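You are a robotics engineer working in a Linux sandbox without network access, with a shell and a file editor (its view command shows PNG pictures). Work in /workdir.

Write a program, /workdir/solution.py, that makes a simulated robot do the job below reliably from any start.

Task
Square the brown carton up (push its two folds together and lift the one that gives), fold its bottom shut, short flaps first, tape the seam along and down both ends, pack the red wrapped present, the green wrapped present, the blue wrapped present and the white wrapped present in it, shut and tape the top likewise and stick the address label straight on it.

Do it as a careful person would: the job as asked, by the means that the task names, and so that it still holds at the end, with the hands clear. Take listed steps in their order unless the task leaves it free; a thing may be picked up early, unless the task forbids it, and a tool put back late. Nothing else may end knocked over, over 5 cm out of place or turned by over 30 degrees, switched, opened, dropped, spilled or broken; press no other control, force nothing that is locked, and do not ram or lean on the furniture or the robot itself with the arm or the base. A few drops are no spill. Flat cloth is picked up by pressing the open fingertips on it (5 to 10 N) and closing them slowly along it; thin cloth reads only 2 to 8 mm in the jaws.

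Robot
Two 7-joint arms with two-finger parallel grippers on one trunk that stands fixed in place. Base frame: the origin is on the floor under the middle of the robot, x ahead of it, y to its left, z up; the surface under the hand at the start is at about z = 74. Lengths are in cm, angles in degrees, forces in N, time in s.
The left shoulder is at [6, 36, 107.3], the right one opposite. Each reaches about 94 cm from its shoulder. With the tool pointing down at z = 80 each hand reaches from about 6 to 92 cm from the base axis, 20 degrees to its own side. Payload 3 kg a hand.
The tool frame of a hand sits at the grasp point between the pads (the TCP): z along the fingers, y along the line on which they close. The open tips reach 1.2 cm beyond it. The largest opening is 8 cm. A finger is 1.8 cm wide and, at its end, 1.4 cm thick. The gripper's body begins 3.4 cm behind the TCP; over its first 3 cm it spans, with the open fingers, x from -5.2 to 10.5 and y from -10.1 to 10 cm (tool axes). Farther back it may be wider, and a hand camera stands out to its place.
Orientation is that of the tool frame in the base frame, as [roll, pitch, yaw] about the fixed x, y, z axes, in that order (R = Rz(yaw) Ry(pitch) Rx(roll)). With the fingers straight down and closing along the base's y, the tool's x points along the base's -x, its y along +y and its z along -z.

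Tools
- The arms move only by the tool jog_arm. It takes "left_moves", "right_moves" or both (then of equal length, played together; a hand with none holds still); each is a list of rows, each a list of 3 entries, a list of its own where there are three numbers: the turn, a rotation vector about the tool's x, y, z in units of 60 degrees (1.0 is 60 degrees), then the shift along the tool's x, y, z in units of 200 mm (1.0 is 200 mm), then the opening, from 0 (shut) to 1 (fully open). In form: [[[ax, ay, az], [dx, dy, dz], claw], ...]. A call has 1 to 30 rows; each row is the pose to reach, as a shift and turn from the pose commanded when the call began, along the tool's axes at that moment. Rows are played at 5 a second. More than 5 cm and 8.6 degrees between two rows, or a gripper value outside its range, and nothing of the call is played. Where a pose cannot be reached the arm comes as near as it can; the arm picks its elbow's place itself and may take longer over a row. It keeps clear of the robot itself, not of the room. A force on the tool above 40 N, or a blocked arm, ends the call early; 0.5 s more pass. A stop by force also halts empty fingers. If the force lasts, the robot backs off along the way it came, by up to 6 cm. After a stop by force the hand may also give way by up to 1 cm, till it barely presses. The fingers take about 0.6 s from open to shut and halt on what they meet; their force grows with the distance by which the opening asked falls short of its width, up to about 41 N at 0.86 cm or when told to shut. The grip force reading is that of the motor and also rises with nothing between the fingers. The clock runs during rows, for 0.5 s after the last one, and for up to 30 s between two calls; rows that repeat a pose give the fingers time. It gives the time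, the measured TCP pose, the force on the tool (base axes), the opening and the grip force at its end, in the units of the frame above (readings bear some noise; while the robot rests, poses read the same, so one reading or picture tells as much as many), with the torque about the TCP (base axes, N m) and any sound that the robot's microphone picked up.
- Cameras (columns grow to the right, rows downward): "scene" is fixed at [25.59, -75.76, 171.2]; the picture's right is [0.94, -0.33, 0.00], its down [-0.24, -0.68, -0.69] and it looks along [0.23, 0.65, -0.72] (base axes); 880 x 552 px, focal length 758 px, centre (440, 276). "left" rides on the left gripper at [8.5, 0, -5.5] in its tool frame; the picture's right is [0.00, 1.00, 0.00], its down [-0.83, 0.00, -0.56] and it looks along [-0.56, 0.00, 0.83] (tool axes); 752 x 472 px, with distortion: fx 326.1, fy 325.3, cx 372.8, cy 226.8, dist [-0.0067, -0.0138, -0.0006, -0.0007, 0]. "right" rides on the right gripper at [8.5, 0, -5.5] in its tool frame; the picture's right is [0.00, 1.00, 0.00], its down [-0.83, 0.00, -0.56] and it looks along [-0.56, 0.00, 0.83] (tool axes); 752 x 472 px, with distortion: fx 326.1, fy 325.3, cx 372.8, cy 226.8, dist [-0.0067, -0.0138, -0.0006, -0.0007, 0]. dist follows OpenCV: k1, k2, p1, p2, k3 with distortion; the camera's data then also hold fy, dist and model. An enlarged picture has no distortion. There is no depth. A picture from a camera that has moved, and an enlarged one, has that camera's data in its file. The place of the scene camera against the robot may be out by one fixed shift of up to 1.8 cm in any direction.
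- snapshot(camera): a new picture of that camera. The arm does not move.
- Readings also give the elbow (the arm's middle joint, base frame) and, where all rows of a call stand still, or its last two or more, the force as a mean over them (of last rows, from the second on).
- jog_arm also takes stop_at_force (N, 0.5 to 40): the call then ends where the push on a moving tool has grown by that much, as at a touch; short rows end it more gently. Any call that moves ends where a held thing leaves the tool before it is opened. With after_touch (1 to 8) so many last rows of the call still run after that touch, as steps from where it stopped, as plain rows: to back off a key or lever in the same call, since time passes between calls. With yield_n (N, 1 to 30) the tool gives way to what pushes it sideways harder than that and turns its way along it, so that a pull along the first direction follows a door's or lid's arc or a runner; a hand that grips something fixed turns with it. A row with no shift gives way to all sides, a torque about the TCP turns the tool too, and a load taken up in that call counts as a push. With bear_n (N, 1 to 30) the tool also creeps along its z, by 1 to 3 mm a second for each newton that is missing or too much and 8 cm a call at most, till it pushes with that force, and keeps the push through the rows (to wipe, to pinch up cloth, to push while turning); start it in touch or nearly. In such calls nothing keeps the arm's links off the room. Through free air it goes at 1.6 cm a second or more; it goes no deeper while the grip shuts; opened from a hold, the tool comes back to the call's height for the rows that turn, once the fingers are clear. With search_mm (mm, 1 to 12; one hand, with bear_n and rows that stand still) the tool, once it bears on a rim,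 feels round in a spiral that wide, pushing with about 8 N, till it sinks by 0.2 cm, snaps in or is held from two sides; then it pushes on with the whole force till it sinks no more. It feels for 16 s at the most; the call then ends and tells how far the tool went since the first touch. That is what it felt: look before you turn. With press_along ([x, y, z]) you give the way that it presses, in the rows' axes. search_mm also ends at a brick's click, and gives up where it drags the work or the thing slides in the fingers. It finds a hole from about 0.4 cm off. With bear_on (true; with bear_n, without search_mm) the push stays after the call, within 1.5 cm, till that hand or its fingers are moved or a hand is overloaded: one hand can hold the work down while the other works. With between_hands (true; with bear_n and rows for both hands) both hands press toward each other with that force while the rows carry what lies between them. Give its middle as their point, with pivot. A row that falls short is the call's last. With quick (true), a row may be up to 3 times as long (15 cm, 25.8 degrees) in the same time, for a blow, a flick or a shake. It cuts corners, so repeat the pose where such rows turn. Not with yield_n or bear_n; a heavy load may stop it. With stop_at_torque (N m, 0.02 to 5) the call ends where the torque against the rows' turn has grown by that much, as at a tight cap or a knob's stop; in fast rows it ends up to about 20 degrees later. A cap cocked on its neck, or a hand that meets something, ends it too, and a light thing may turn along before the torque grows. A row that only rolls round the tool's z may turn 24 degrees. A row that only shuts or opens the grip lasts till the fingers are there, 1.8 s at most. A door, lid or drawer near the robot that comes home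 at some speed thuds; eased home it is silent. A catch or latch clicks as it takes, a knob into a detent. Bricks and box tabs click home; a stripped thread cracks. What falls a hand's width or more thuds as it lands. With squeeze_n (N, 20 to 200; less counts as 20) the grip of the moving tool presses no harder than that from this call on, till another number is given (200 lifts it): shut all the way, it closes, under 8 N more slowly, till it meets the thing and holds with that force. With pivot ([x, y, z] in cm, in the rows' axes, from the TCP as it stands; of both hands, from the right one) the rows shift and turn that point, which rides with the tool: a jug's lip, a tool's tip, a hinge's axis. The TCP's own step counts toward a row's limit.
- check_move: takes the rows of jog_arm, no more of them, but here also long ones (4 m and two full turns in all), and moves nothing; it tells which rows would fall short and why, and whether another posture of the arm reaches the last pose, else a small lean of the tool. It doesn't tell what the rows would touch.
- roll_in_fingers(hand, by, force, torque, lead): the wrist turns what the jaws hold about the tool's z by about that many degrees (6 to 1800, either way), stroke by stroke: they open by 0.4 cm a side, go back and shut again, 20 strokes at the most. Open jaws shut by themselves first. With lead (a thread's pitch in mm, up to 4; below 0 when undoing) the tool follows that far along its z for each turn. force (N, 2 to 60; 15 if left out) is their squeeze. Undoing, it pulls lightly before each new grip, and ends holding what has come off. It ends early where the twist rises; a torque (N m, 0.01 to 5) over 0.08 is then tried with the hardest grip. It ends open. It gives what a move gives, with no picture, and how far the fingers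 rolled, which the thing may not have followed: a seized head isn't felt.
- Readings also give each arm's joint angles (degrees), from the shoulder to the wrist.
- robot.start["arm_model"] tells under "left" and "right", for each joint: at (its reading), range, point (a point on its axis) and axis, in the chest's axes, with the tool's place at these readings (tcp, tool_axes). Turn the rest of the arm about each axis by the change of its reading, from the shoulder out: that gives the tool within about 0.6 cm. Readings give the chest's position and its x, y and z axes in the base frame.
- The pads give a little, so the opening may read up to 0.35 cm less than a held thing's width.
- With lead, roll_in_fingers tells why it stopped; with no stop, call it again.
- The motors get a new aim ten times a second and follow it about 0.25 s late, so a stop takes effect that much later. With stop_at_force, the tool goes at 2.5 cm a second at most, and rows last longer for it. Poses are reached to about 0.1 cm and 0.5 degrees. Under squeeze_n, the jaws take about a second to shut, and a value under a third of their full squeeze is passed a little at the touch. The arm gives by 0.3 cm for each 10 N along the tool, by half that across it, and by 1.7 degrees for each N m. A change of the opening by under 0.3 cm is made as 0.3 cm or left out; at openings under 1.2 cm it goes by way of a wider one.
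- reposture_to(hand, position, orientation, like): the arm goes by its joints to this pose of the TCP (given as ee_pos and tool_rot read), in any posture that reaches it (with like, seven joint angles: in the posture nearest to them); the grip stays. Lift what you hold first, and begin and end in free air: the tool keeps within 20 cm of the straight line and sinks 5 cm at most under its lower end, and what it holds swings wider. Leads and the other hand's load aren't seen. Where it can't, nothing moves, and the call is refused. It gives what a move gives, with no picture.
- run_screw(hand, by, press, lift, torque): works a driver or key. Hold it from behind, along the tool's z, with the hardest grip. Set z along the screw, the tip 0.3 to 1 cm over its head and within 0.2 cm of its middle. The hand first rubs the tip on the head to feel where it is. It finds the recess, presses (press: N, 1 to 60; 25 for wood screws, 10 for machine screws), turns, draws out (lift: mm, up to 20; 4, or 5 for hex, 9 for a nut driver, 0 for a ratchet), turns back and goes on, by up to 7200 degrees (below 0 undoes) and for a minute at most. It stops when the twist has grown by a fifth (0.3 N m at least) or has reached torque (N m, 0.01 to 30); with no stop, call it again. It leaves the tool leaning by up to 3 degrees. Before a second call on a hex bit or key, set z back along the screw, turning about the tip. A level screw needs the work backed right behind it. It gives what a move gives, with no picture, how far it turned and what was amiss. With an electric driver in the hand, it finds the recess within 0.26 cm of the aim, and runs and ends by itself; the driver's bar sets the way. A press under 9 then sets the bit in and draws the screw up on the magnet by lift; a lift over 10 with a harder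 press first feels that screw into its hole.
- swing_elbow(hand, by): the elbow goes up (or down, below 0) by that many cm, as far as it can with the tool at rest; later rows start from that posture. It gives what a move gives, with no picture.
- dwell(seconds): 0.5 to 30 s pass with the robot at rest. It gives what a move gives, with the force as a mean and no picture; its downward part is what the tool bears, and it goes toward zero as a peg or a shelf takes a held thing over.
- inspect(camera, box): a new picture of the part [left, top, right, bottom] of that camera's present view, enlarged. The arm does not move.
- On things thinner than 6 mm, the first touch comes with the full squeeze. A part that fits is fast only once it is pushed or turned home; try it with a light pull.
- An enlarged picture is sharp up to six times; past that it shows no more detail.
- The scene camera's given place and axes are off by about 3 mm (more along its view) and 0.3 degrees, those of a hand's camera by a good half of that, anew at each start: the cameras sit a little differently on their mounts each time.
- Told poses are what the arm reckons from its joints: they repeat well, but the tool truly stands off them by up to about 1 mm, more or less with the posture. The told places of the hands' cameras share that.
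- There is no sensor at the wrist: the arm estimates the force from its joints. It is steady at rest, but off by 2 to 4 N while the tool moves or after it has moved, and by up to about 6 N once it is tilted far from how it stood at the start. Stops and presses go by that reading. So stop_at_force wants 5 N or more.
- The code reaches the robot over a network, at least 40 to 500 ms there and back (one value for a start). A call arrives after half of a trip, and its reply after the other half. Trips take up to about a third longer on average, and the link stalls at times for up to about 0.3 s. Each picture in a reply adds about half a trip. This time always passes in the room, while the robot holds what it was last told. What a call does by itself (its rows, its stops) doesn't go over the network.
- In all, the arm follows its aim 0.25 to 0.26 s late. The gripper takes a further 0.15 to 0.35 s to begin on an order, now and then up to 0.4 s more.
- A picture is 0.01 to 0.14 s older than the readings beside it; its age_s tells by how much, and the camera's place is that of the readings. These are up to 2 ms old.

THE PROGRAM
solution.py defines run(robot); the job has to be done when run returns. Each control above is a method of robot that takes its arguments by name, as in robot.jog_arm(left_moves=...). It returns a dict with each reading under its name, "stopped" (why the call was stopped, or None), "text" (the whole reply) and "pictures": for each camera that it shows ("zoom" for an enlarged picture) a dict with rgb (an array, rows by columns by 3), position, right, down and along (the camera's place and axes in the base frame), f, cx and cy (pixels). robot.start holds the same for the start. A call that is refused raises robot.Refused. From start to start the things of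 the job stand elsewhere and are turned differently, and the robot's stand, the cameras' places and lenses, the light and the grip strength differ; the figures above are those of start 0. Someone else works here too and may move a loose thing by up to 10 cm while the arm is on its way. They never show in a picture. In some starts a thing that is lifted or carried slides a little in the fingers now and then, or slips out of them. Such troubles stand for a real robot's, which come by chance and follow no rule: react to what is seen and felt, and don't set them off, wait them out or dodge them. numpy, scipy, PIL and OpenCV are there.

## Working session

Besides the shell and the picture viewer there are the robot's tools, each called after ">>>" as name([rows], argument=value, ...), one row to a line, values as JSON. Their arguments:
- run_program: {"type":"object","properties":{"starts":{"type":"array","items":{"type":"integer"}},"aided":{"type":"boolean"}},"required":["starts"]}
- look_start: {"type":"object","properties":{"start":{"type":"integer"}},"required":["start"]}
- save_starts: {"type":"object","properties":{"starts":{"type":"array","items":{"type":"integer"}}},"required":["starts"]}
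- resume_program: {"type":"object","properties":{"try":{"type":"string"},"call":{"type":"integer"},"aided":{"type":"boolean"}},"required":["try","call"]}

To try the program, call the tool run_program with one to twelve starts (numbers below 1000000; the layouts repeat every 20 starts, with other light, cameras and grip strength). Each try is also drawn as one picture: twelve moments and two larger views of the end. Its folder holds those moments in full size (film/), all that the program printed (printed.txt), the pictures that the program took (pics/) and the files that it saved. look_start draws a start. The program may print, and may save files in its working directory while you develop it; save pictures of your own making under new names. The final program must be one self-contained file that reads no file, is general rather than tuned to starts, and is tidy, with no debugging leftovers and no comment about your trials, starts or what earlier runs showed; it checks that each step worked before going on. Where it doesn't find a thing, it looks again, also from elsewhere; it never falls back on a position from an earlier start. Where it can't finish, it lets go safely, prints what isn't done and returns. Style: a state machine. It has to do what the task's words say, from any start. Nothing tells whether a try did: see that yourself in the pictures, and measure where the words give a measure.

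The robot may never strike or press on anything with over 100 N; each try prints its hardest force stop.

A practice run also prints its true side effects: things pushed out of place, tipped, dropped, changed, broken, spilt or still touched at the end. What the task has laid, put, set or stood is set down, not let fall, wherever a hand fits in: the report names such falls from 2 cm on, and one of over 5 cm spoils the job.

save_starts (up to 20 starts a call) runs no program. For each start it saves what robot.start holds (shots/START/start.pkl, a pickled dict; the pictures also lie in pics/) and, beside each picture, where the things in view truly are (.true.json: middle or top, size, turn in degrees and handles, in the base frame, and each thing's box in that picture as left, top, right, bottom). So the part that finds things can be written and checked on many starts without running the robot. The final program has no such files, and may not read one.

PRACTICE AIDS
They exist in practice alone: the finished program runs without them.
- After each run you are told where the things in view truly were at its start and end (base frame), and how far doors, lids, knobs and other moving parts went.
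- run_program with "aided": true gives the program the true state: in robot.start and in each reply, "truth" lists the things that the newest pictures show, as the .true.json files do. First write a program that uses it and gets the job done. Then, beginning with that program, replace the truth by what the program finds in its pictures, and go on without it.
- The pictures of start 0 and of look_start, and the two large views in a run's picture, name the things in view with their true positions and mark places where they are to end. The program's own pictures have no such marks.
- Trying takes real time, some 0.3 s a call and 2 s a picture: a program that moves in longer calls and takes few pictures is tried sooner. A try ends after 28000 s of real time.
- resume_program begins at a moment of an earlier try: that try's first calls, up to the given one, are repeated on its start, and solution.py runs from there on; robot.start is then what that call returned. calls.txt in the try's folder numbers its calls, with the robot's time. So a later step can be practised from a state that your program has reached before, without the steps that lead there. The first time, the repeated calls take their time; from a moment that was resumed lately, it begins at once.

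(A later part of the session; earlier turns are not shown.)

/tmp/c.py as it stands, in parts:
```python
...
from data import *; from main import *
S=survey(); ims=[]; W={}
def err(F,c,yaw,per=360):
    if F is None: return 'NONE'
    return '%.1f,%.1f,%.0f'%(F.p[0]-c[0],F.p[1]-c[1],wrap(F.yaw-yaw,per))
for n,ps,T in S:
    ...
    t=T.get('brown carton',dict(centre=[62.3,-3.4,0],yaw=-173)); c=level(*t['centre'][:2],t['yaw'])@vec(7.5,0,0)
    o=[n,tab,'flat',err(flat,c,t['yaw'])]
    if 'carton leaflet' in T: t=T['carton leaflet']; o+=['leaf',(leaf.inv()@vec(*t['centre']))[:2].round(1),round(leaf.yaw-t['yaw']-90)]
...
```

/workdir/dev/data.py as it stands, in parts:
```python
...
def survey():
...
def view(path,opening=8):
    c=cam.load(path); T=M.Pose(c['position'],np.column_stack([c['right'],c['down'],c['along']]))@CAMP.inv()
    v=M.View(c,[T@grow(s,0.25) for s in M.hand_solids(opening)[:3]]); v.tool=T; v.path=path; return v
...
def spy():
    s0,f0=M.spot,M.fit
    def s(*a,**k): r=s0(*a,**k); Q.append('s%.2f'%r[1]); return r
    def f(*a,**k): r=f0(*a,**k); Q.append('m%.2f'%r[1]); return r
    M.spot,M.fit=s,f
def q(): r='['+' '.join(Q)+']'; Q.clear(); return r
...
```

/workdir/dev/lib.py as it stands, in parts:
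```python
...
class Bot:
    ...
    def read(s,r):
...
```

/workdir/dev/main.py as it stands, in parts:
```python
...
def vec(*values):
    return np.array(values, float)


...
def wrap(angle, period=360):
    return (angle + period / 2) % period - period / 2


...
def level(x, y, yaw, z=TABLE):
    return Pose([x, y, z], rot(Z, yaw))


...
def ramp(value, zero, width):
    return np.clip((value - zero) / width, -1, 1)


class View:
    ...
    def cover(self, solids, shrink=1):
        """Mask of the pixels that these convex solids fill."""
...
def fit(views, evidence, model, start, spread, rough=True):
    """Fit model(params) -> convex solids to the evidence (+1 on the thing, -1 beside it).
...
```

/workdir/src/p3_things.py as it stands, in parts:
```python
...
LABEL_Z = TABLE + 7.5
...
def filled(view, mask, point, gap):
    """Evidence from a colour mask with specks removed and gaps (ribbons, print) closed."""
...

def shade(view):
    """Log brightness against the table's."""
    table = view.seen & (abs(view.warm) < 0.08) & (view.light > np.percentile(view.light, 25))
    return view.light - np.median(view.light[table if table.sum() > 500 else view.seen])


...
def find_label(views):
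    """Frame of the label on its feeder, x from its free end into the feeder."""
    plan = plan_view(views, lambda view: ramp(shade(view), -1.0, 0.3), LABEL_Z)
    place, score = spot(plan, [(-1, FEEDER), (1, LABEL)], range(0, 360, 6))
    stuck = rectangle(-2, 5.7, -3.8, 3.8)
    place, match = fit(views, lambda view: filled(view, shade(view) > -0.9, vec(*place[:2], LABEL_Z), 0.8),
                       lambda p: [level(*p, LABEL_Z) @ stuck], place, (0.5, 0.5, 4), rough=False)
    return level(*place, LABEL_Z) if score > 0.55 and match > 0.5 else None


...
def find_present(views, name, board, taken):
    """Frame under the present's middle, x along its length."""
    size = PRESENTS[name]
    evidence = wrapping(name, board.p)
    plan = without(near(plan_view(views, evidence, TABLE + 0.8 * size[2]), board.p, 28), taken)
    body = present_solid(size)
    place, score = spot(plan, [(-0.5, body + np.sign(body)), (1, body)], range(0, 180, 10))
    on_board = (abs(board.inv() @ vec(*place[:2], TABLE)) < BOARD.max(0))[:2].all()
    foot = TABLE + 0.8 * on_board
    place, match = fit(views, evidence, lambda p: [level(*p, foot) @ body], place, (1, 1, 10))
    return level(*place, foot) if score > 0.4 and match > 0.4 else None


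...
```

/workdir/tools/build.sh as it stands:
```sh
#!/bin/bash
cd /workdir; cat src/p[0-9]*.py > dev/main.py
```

View /workdir/view/m.png

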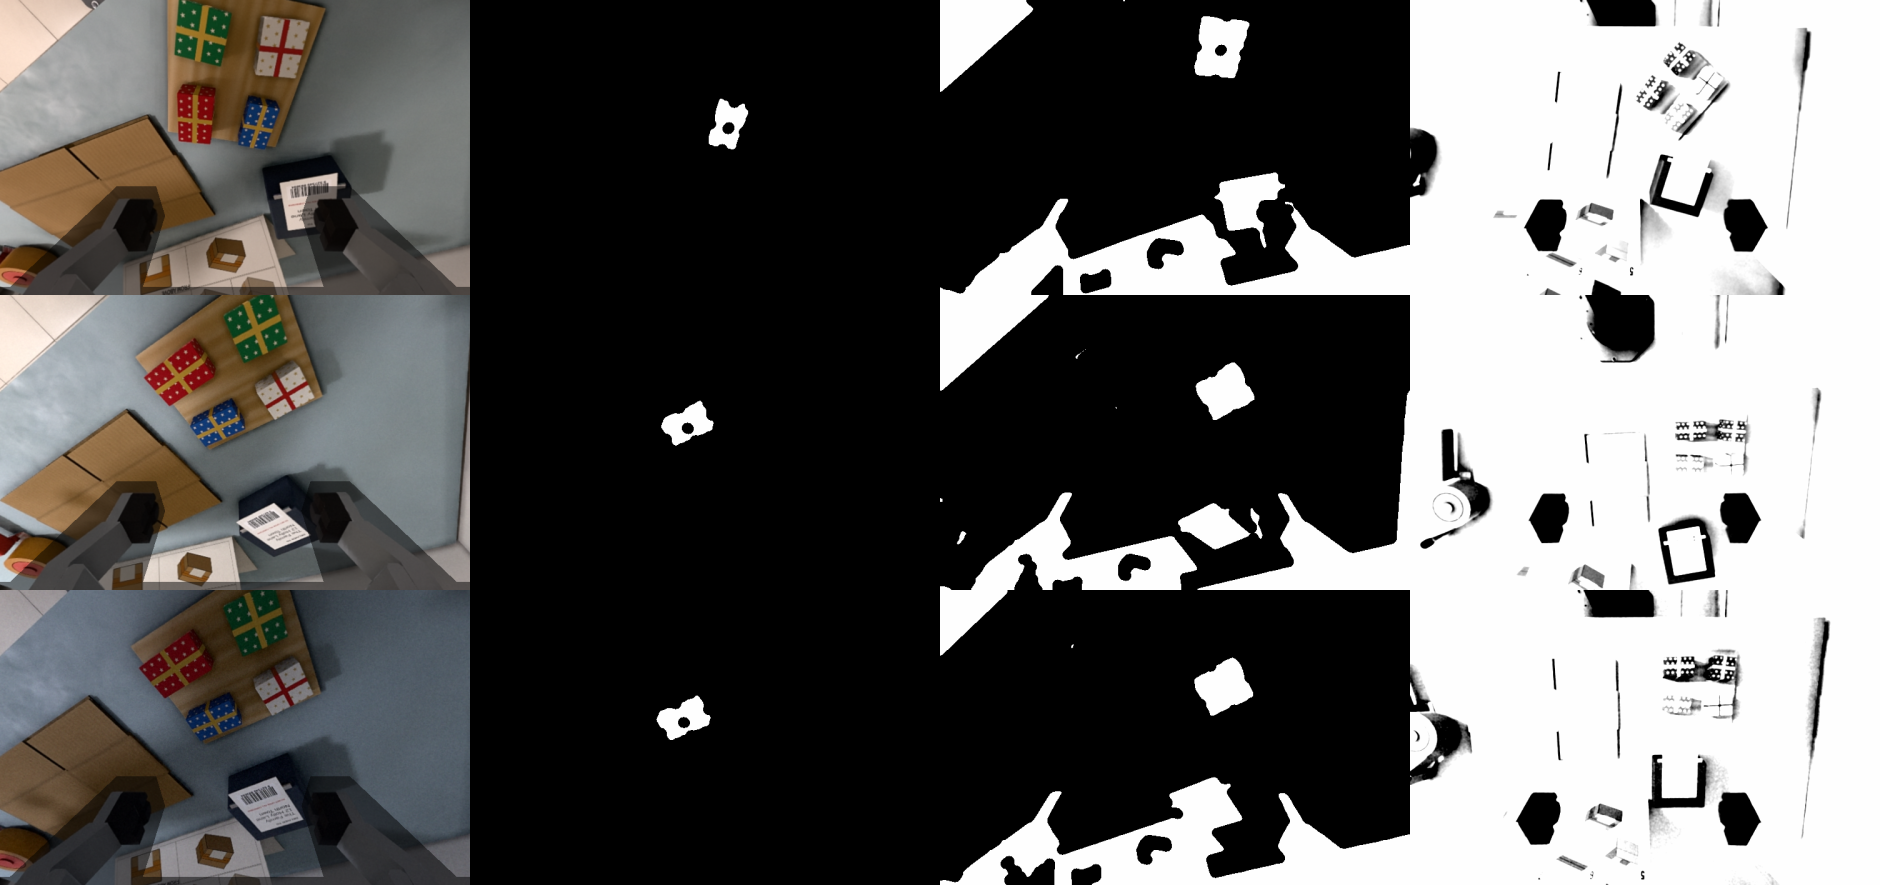

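```bash
cd /workdir && python3 - <<'E'
s=open('src/p3_things.py').read()
s=s.replace("""    place, match = fit(views, lambda view: filled(view, shade(view) > -0.9, vec(*place[:2], LABEL_Z), 0.8),
                       lambda p: [level(*p, LABEL_Z) @ stuck], place, (0.5, 0.5, 4), rough=False)
    return level(*place, LABEL_Z) if score > 0.55 and match > 0.5 else None
""","""
    def paper(view):
        inside = view.cover([level(*place, LABEL_Z) @ stuck]) & view.seen
        return ramp(view.light, np.percentile(view.light[inside], 70) - 0.6, 0.3) if inside.any() else 0 * view.light
    place, match = fit(views, paper, lambda p: [level(*p, LABEL_Z) @ stuck], place, (0.5, 0.5, 4), rough=False)
    return level(*place, LABEL_Z) if score > 0.55 and match > 0.4 else None
""")
s=s.replace("""    place, match = fit(views, evidence, lambda p: [level(*p, foot) @ body], place, (1, 1, 10))
""","""    around = level(*place, foot) @ (body + 1.2 * np.sign(body - Z))
    place, match = fit(views, lambda view: hull((evidence(view) > 0) & view.cover([around])),
                       lambda p: [level(*p, foot) @ body], place, (1, 1, 10))
""")
s=s.replace('''def shade(view):''','''def hull(mask):
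    """Evidence that fills the convex hull of a mask."""
    evidence = np.full(mask.shape, -1, np.float32)
    if mask.any():
        cv2.fillConvexPoly(evidence, cv2.convexHull(cv2.findNonZero(np.uint8(mask))), 1)
    return evidence


def shade(view):''')
open('src/p3_things.py','w').write(s)
s=open('/tmp/c.py').read()
s=s.replace("S=survey();","spy(); S=survey();").replace("if F is None: return 'NONE'","if F is None: return 'NONE'+q()").replace("wrap(F.yaw-yaw,per))","wrap(F.yaw-yaw,per))+q()").replace("    W[n%20]","    qq=q(); W[n%20]").replace("o=[n,tab,","o=[n,tab,qq,'\\n    ',")
open('/tmp/c.py','w').write(s)
E
tools/build.sh; python3 /tmp/c.py 2>&1 | sed 's/np.float64//g; s/\[\]//g; s/0\././g'
```

```text
20 ((34.0), (-66.0), (58.5)) [s.67 s.88 m.64 s.81 m.96 s.83 m.61 s.83 s.70 m1.00 s.56 m.76 s.58 m.85 s.73 m.71] 
     flat .1,-.2,-1 gun -.0,-.1,-0 .0,-.1,-0[s.72 m.99] lab .1,.0,0 .2,.2,-0[s.82 m.74] board .2,.3,0 
     red -.0,.3,-1 .1,.2,-0[s.81 m.95] green -.1,.2,-3 .1,.0,0[s.79 m.81] blue .1,.5,4 .1,.3,-0[s.68 m.90] white .1,1.1,-4 -.0,.1,-0[s.87 m1.00] 1.7s
41 ((29.5), (-7.5), (53.5)) [s.63 s.93 m.82 s.76 m.93 s.81 m.68 s.86 s.68 m1.00 s.59 m.86 s.44 m1.00 s.83 m.47] 
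     flat .0,.2,-0 gun -.0,-.0,0 .0,.1,0[s.72 m.99] lab -.0,.1,2 .2,.2,0[s.80 m.74] board -.1,.0,0 
     red .0,.1,-1 .1,.1,-0[s.87 m.87] green -.0,.2,1 -.0,.2,-0[s.72 m.83] blue .1,.2,0 .5,-.1,2[s.76 m.69] white -.3,.2,7 .0,.2,0[s.85 m1.00] 1.7s
22 ((34.5), (-65.5), (57.5)) [s.72 s.91 m.71 s.76 m.94 s.73 m.63 s.90 s.77 m.97 s.72 m.74 s.40 m.84 s.80 m.47] 
     flat -.0,-.1,-0 gun -.2,.1,0 -.1,.0,-0[s.69 m.99] lab -.5,-.2,-0 -.2,.2,-0[s.68 m.74] 
     red -.2,-.2,-1 -.0,-.1,-0[s.93 m.76] green -.0,-.3,3 .0,-.1,0[s.67 m.86] blue -.2,-.2,-5 -.1,-.2,3[s.80 m.47] white -.8,-.1,10 .1,-.1,-1[s.81 m.83] 1.7s
23 ((44.5), (-65.5), (58.5)) [s.74 s.89 m.74 s.67 m.76 s.71 m.62 s.86 s.81 m1.00 s.60 m.91 s.55 m.85 s.81 m.44] 
     flat .0,-.0,0 gun .2,-.1,0 .1,-.1,0[s.76 m.98] lab .0,.1,0 -.0,.1,-0[s.80 m.73] board .2,.1,2 
     red .1,-.0,-1 .1,-.1,0[s.79 m.87] green -.0,.0,-0 .0,-.0,0[s.70 m.89] blue .2,.2,1 .3,-.2,0[s.79 m.48] white 1.0,.5,-5 .1,.0,-1[s.83 m.98] 1.6s
24 ((34.0), (-7.0), (53.0)) [s.66 s.94 m.84 s.74 m.93 s.80 m.62 s.84 s.70 m1.00 s.63 m.87 s.45 m.84 s.69 m.53] 
     flat -.2,.0,0 lab -.3,.0,0 board -.6,.0,0 
     red -.3,-.2,0 green -.3,-.2,-2 blue -.2,-.0,1 white .8,-1.9,-12 1.0s
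25 ((34.0), (-71.5), (53.0)) [s.68 s.92 m.75 s.78 m.91 s.82 m.62 s.85 s.72 m1.00 s.61 m.90 s.41 m.85 s.75 m.37] 
     flat -.2,-.0,0 leaf [9.4 .4] 0 gun -.2,-.2,0 -.0,-.0,0[s.71 m.98] lab -.3,-.1,-1 -.1,-.1,-0[s.78 m.73] board .0,.0,2 
     red -.2,-.1,0 -.1,-.1,0[s.79 m.92] green -.1,-.1,1 -.0,-.2,1[s.85 m.76] blue -.1,-.1,-0 -.1,-.1,0[s.52 m.89] white NONE -1.6,-.7,-4[s.85 m.55] 1.5s
26 ((29.5), (-7.0), (53.0)) [s.68 s.91 m.70 s.75 m.92 s.84 m.71 s.87 s.72 m1.00 s.75 m.74 s.43 m1.00 s.76 m.44] 
     flat .2,-.4,1 gun .1,.3,0 .1,.2,0[s.72 m.99] lab -.1,-.4,-0 -.2,-.1,-0[s.80 m.74] 
     red -.3,-.4,-1 -.3,-.2,0[s.85 m.80] green .0,-.3,-1 -.2,-.1,-0[s.70 m.91] blue -.2,-.4,2 -.3,-.4,3[s.85 m.67] white -.6,.9,3 .0,-.2,-1[s.86 m.72] 1.6s
27 ((39.5), (-7.5), (53.5)) [s.68 s.90 m.78 s.73 m.95 s.76 m.72 s.85 s.67 m1.00 s.60 m.77 s.48 m.91 s.89 m.29] 
     flat .1,.0,0 leaf [9. .] 0 lab .2,-.1,-0 board .1,-.3,0 
     red .1,.2,-1 green .1,.1,-2 blue -.0,.1,2 white NONE .8s
28 ((29.5), (-7.0), (53.5)) [s.70 s.89 m.57 s.75 m.89 s.76 m.50 s.82 s.69 m.97 s.44 m.81 s.35 m.68 s.81 m.45] 
     flat .1,.1,-2 leaf [ 9.1 -.5] 1 gun .1,.1,-1 .2,-.1,-0[s.68 m.99] lab -.3,.1,0 -.0,.2,0[s.79 m.73] board -.1,.0,1 
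     red -.4,.2,0 -.2,.2,-0[s.60 m1.00] green -.2,.2,1 -.1,.2,-0[s.80 m.73] blue NONE -.1,-.2,-2[s.68 m.58] white -.6,.3,0 .0,-.1,-1[s.81 m.65] 1.6s
Traceback (most recent call last):
  File "/tmp/c.py", line 12, in <module>
    taken=[flat@FLAT,*gun_solids(gun),lab@box((-6.5,9),(-6.5,6.5),(0,)),leaf@rectangle(-.5,30,-25,25),rectangle(0,tab[0],-90,90),rectangle(0,120,tab[2],90)]
           ~~~~^~~~~
ValueError: matmul: Input operand 0 does not have enough dimensions (has 0, gufunc core with signature (n?,k),(k,m?)->(n?,m?) requires 1)
```

View /workdir/view/m.png

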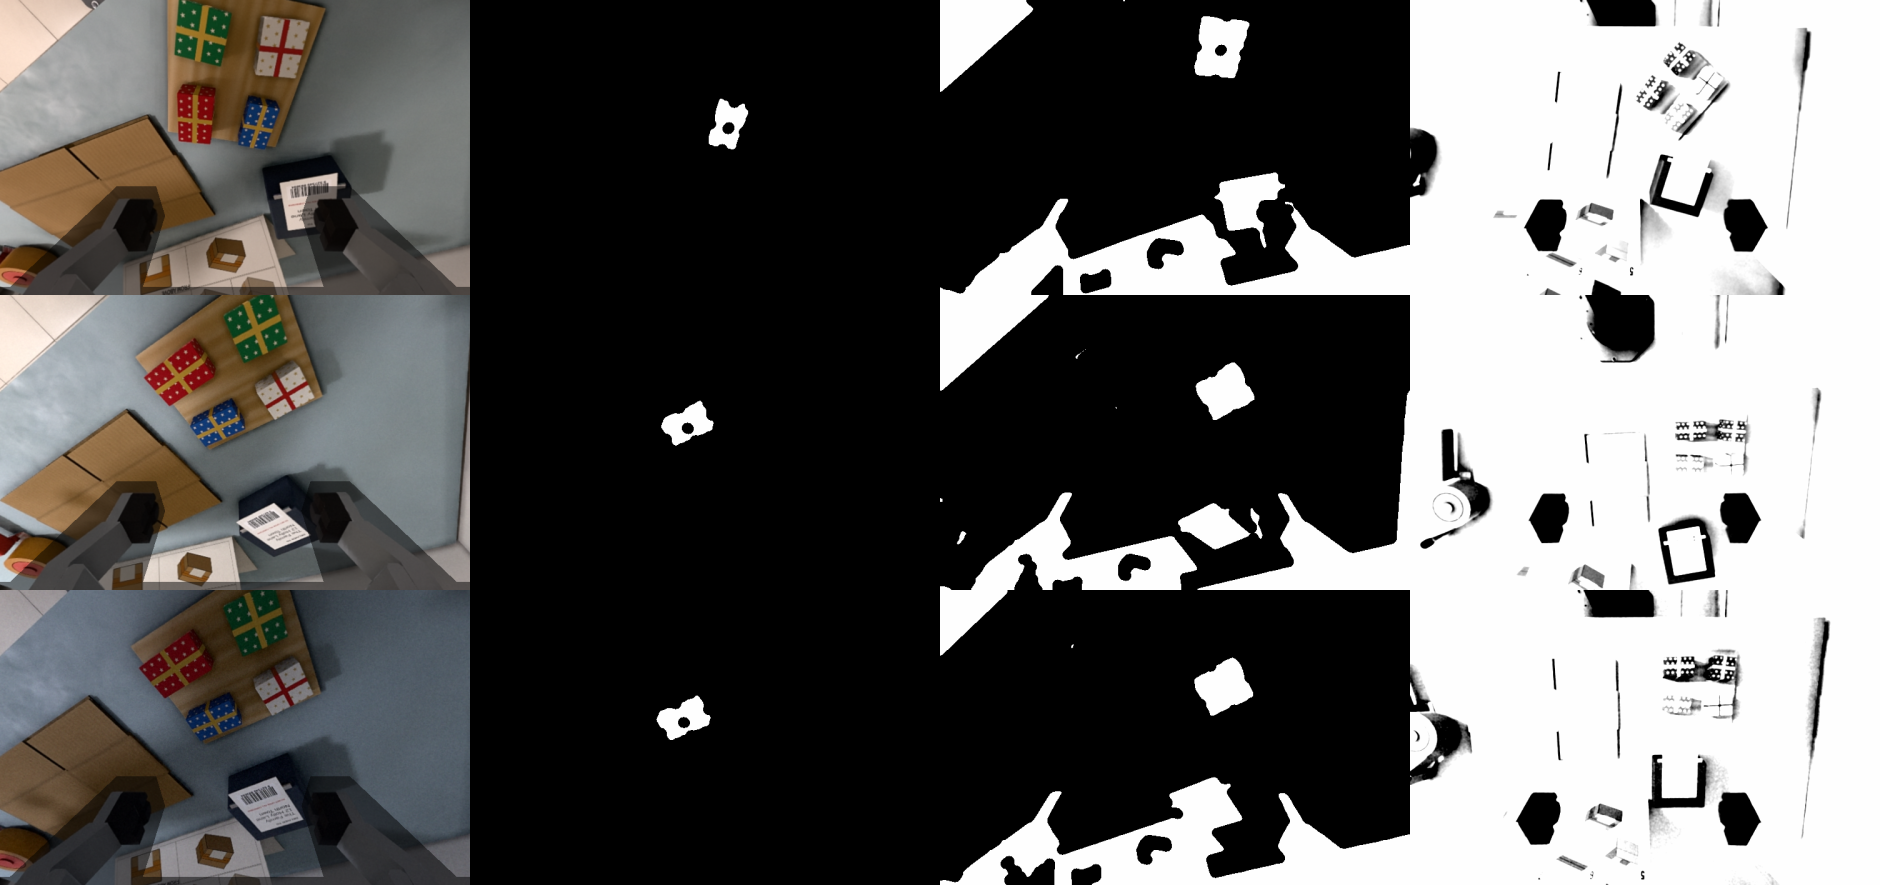

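```bash
cd /workdir; ls; ls src dev tools; cat tools/build.sh
```

```text
dev
pics
runs
shots
solution.py
src
start0
tools
view
dev:
__pycache__
cam.py
data.py
gunk.py
job.py
kin.py
lib.py
main.py
plot.py

src:
p1_geom.py
p2_vision.py
p3_things.py

tools:
build.sh
last.sh
lg.sh
montage.py
p.sh
v.sh
#!/bin/bash
cd /workdir; cat src/p[0-9]*.py > dev/main.py
```

```bash
cd /workdir; cat src/p1_geom.py src/p2_vision.py
```

```text
"""Square, tape, pack and label a carton with two arms. Units: cm, degrees, N."""
import cv2
import numpy as np
from scipy.spatial.transform import Rotation

LEFT, RIGHT = HANDS = ('left', 'right')
X, Y, Z = np.eye(3)
TABLE = 74.0


# ---------------------------------------------------------------- geometry

def vec(*values):
    return np.array(values, float)


def unit(v):
    return np.asarray(v, float) / np.linalg.norm(v)


def sin(angle):
    return np.sin(np.radians(angle))


def cos(angle):
    return np.cos(np.radians(angle))


def wrap(angle, period=360):
    return (angle + period / 2) % period - period / 2


def heading(angle):
    return vec(cos(angle), sin(angle), 0)


def bearing(v):
    return np.degrees(np.arctan2(v[1], v[0]))


def rot(axis, angle):
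    x, y, z = unit(axis)
    cross = np.array([[0, -z, y], [z, 0, -x], [-y, x, 0]])
    return np.eye(3) + sin(angle) * cross + (1 - cos(angle)) * cross @ cross


def rotvec(R):
    return np.degrees(Rotation.from_matrix(R).as_rotvec())


def down(yaw=0):
    """Fingers straight down, the hand camera looking along the heading yaw."""
    return np.column_stack([-heading(yaw), heading(yaw + 90), -Z])


class Pose:
    """A rigid frame; `pose @ other` composes frames or maps points."""

    def __init__(self, p, R=np.eye(3)):
        self.p, self.R = np.array(p, float), R

    def __matmul__(self, other):
        if isinstance(other, Pose):
            return Pose(self.p + self.R @ other.p, self.R @ other.R)
        return np.asarray(other, float) @ self.R.T + self.p

    @property
    def yaw(self):
        return bearing(self.R[:, 0])

    def inv(self):
        return Pose(-self.R.T @ self.p, self.R.T)

    def moved(self, shift):
        return Pose(self.p + shift, self.R)

    def up(self, rise):
        return self.moved(Z * rise)

    def at_height(self, z):
        return self.up(z - self.p[2])

    def toward(self, other, share):
        turn = Rotation.from_rotvec(np.radians(share * rotvec(self.R.T @ other.R)))
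        return Pose(self.p + share * (other.p - self.p), self.R @ turn.as_matrix())

    def gap(self, other):
        return np.linalg.norm(self.p - other.p), np.linalg.norm(rotvec(self.R.T @ other.R))


def level(x, y, yaw, z=TABLE):
    return Pose([x, y, z], rot(Z, yaw))


def box(xs, ys, zs):
    return np.array([(x, y, z) for x in xs for y in ys for z in zs], float)


def drum(x, y, radius, zs):
    return np.array([(x + radius * cos(a), y + radius * sin(a), z) for z in zs for a in range(0, 360, 15)])


def climb(score, start, steps, rounds=4):
    """Pattern search for the highest score, halving the steps after each round."""
    best, steps = np.array(start, float), np.array(steps, float)
    top = score(best)
    for _ in range(rounds):
        moves = [sign * step for step in np.diag(steps) if step.any() for sign in (1, -1)]
        for _ in range(25):
            before = top
            for move in moves:
                value = score(best + move)
                if value > top:
                    best, top = best + move, value
            if top == before:
                break
        steps /= 2
    return best, top


# ---------------------------------------------------------------- pictures

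MAP_RES = 2
MAP_X, MAP_Y = np.arange(10, 115, 1 / MAP_RES), np.arange(-85, 75, 1 / MAP_RES)


def ramp(value, zero, width):
    return np.clip((value - zero) / width, -1, 1)


class View:
    """An undistorted picture as log-colour features; `warm` and `green` are 0 on the table."""

    def __init__(self, picture, blockers=()):
        self.position = np.array(picture['position'], float)
        self.axes = np.array([picture[k] for k in ('right', 'down', 'along')], float)
        self.focal = vec(picture['f'], picture.get('fy', picture['f']))
        self.centre = vec(picture['cx'], picture['cy'])
        matrix = np.vstack([np.c_[np.diag(self.focal), self.centre], Z])
        dist = np.array(picture.get('dist', np.zeros(5)), float)
        rgb = cv2.undistort(np.asarray(picture['rgb'], np.float32) + 6, matrix, dist)
        self.shape = rgb.shape[:2]
        self.seen = cv2.erode((rgb.min(-1) > 5.9).astype(np.uint8), np.ones((5, 5))) > 0
        self.seen &= ~self.cover(blockers)
        r, g, b = np.log(np.maximum(cv2.GaussianBlur(rgb, (0, 0), 0.8), 6)).transpose(2, 0, 1)
        self.warm, self.green, self.light = r - b, g - (r + b) / 2, (r + g + b) / 3

    def table_colour(self):
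        """The table is the coolest large area in front of the robot."""
        region = self.seen & self.cover([box((40, 70), (-50, 40), (TABLE,))])
        region &= abs(self.warm - np.percentile(self.warm[region], 20)) < 0.1
        return np.median(self.warm[region]), np.median(self.green[region])

    def balance(self, table_colour):
        self.warm -= table_colour[0]
        self.green -= table_colour[1]

    def project(self, points):
        local = (np.asarray(points, float) - self.position) @ self.axes.T
        return local[..., :2] / np.maximum(local[..., 2:], 1.0) * self.focal + self.centre

    def cover(self, solids, shrink=1):
        """Mask of the pixels that these convex solids fill."""
        mask = np.zeros((self.shape[0] // shrink, self.shape[1] // shrink), np.uint8)
        for solid in solids:
            if ((solid - self.position) @ self.axes[2]).max() > 1:
                corners = np.clip((self.project(solid) + 0.5) / shrink - 0.5, -3000, 3000)
                cv2.fillConvexPoly(mask, cv2.convexHull(np.int32(corners * 8)), 1, shift=3)
        return mask > 0

    def pixels_per_cm(self, point):
        return self.focal[0] / np.linalg.norm(point - self.position)

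    def outline(self, solids):
        """Samples of the silhouette: two vertex numbers, the share between them, the outward normal."""
        samples, first = [], 0
        for solid in solids:
            uv = self.project(solid)
            hull = cv2.convexHull(np.float32(uv), returnPoints=False).ravel()
            for a, b in zip(hull, np.roll(hull, -1)):
                length = np.linalg.norm(uv[b] - uv[a])
                if 2 < length < 3000:
                    normal = (uv[b] - uv[a])[::-1] * (1, -1) / length
                    count = int(length // 5) + 1
                    samples += [(first + a, first + b, (k + 0.5) / count, *normal) for k in range(count)]
            first += len(solid)
        samples = np.array(samples).reshape(-1, 5)
        uv, normals = self.outline_pixels(samples, solids), samples[:, 3:]
        free = np.float32(self.seen & ~self.cover(solids))
        keep = (sample(free, uv + 2.5 * normals) > 0.9) & (sample(np.float32(self.seen), uv - 2.5 * normals) > 0.9)
        return samples[keep]

    def outline_pixels(self, samples, solids):
        uv = self.project(np.concatenate(solids))
        a, b, share = samples[:, 0].astype(int), samples[:, 1].astype(int), samples[:, 2:3]
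        return uv[a] * (1 - share) + uv[b] * share


def sample(image, uv):
    if not len(uv):
        return np.zeros(uv.shape[:-1])
    grid = np.float32(uv).reshape(len(uv), -1, 2)
    return cv2.remap(np.float32(image), grid, None, cv2.INTER_LINEAR).reshape(uv.shape[:-1])


def plan_view(views, evidence, z):
    """The views' mean evidence on the level plane at height z, 0 where none sees it."""
    grid = np.stack(np.meshgrid(MAP_X, MAP_Y, [z], indexing='ij'), -1)[:, :, 0]
    total, weight = 0, 0
    for view in views:
        uv = view.project(grid)
        total = total + sample(evidence(view) * view.seen, uv)
        weight = weight + sample(view.seen, uv)
    return np.float32(total / np.maximum(weight, 1))


def spot(plan, patches, yaws):
    """Best (x, y, yaw) and score for a pattern of (weight, polygon) patches on a plan view."""
    reach = int(MAP_RES * max(np.hypot(*polygon[:, :2].T).max() for _, polygon in patches)) + 1
    padded = cv2.copyMakeBorder(plan, reach, reach, reach, reach, cv2.BORDER_CONSTANT, value=0)
    best = (None, -np.inf)
    for yaw in yaws:
        pattern = np.zeros((2 * reach + 1,) * 2, np.float32)
        for weight, polygon in patches:
            corners = (polygon @ rot(Z, yaw).T)[:, 1::-1] * MAP_RES + reach
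            cv2.fillConvexPoly(pattern, cv2.convexHull(np.int32(corners * 8)), weight, shift=3)
        _, score, _, (j, i) = cv2.minMaxLoc(cv2.matchTemplate(padded, pattern / abs(pattern).sum(), cv2.TM_CCORR))
        if score > best[1]:
            best = (vec(MAP_X[i], MAP_Y[j], yaw), score)
    return best


def fit(views, evidence, model, start, spread, rough=True):
    """Fit model(params) -> convex solids to the evidence (+1 on the thing, -1 beside it).

    Returns the parameters and the share of the silhouette that lies on an edge of the evidence.
    """
    start, spread = np.array(start, float), np.array(spread, float)
    maps = [np.float32(evidence(view) * view.seen) for view in views]
    params, free = start.copy(), np.flatnonzero(spread)
    if rough:
        small = [cv2.resize(m, (m.shape[1] // 2, m.shape[0] // 2), interpolation=cv2.INTER_AREA) for m in maps]

        def overlap(p):
            solids = model(p)
            area = sum(m[view.cover(solids, 2)].sum() for view, m in zip(views, small))
            return area - 5 * np.sum(((p - start)[free] / spread[free]) ** 2)
        params, _ = climb(overlap, start, spread)
    for reach in (8, 6, 4, 3, 3):
        solids = model(params)
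        nudged = [model(params + 0.01 * np.diag(spread)[i]) for i in free]
        slopes, offsets, total = [], [], 0
        for view, image in zip(views, maps):
            samples = view.outline(solids)
            uv, normals = view.outline_pixels(samples, solids), samples[:, 3:]
            offset, found = edge_offsets(image, uv, normals, reach)
            moves = [((view.outline_pixels(samples, other) - uv) * normals).sum(1) / 0.01 for other in nudged]
            slopes.append(np.transpose(moves)[found])
            offsets.append(offset[found])
            total += len(samples)
        slopes, offsets = np.concatenate(slopes), np.concatenate(offsets)
        step, pull = np.zeros(len(free)), (start - params)[free] / spread[free]
        for width in (reach, reach / 2, reach / 3):
            weights = 0.1 / (1 + ((offsets - slopes @ step) / width) ** 2) ** 2
            step = np.linalg.solve(slopes.T * weights @ slopes + np.eye(len(free)), slopes.T * weights @ offsets + pull)
        params[free] += step * spread[free]
    return params, np.sum(abs(offsets - slopes @ step) < 2) / max(total, 20)


def edge_offsets(image, uv, normals, reach):
    """How far along each normal the evidence drops, and whether it does so within reach."""
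    along = np.arange(-reach - 3, reach + 3.1, 0.5)
    profile = sample(image, uv[:, None] + along[:, None] * normals[:, None])
    sums = np.cumsum(np.c_[np.zeros(len(uv)), profile], 1)
    middles = np.arange(6, len(along) - 6)
    drop = (sums[:, middles] - sums[:, middles - 6] - sums[:, middles + 7] + sums[:, middles + 1]) / 6
    best = np.argmax(drop - 0.02 * abs(along[middles]), 1)
    near = np.clip(drop - 0.7 * drop[np.arange(len(uv)), best][:, None], 0, None)
    near *= abs(middles - middles[best][:, None]) <= 3
    return near @ along[middles] / np.maximum(near.sum(1), 1e-6), drop.max(1, initial=0) > 0.9
```

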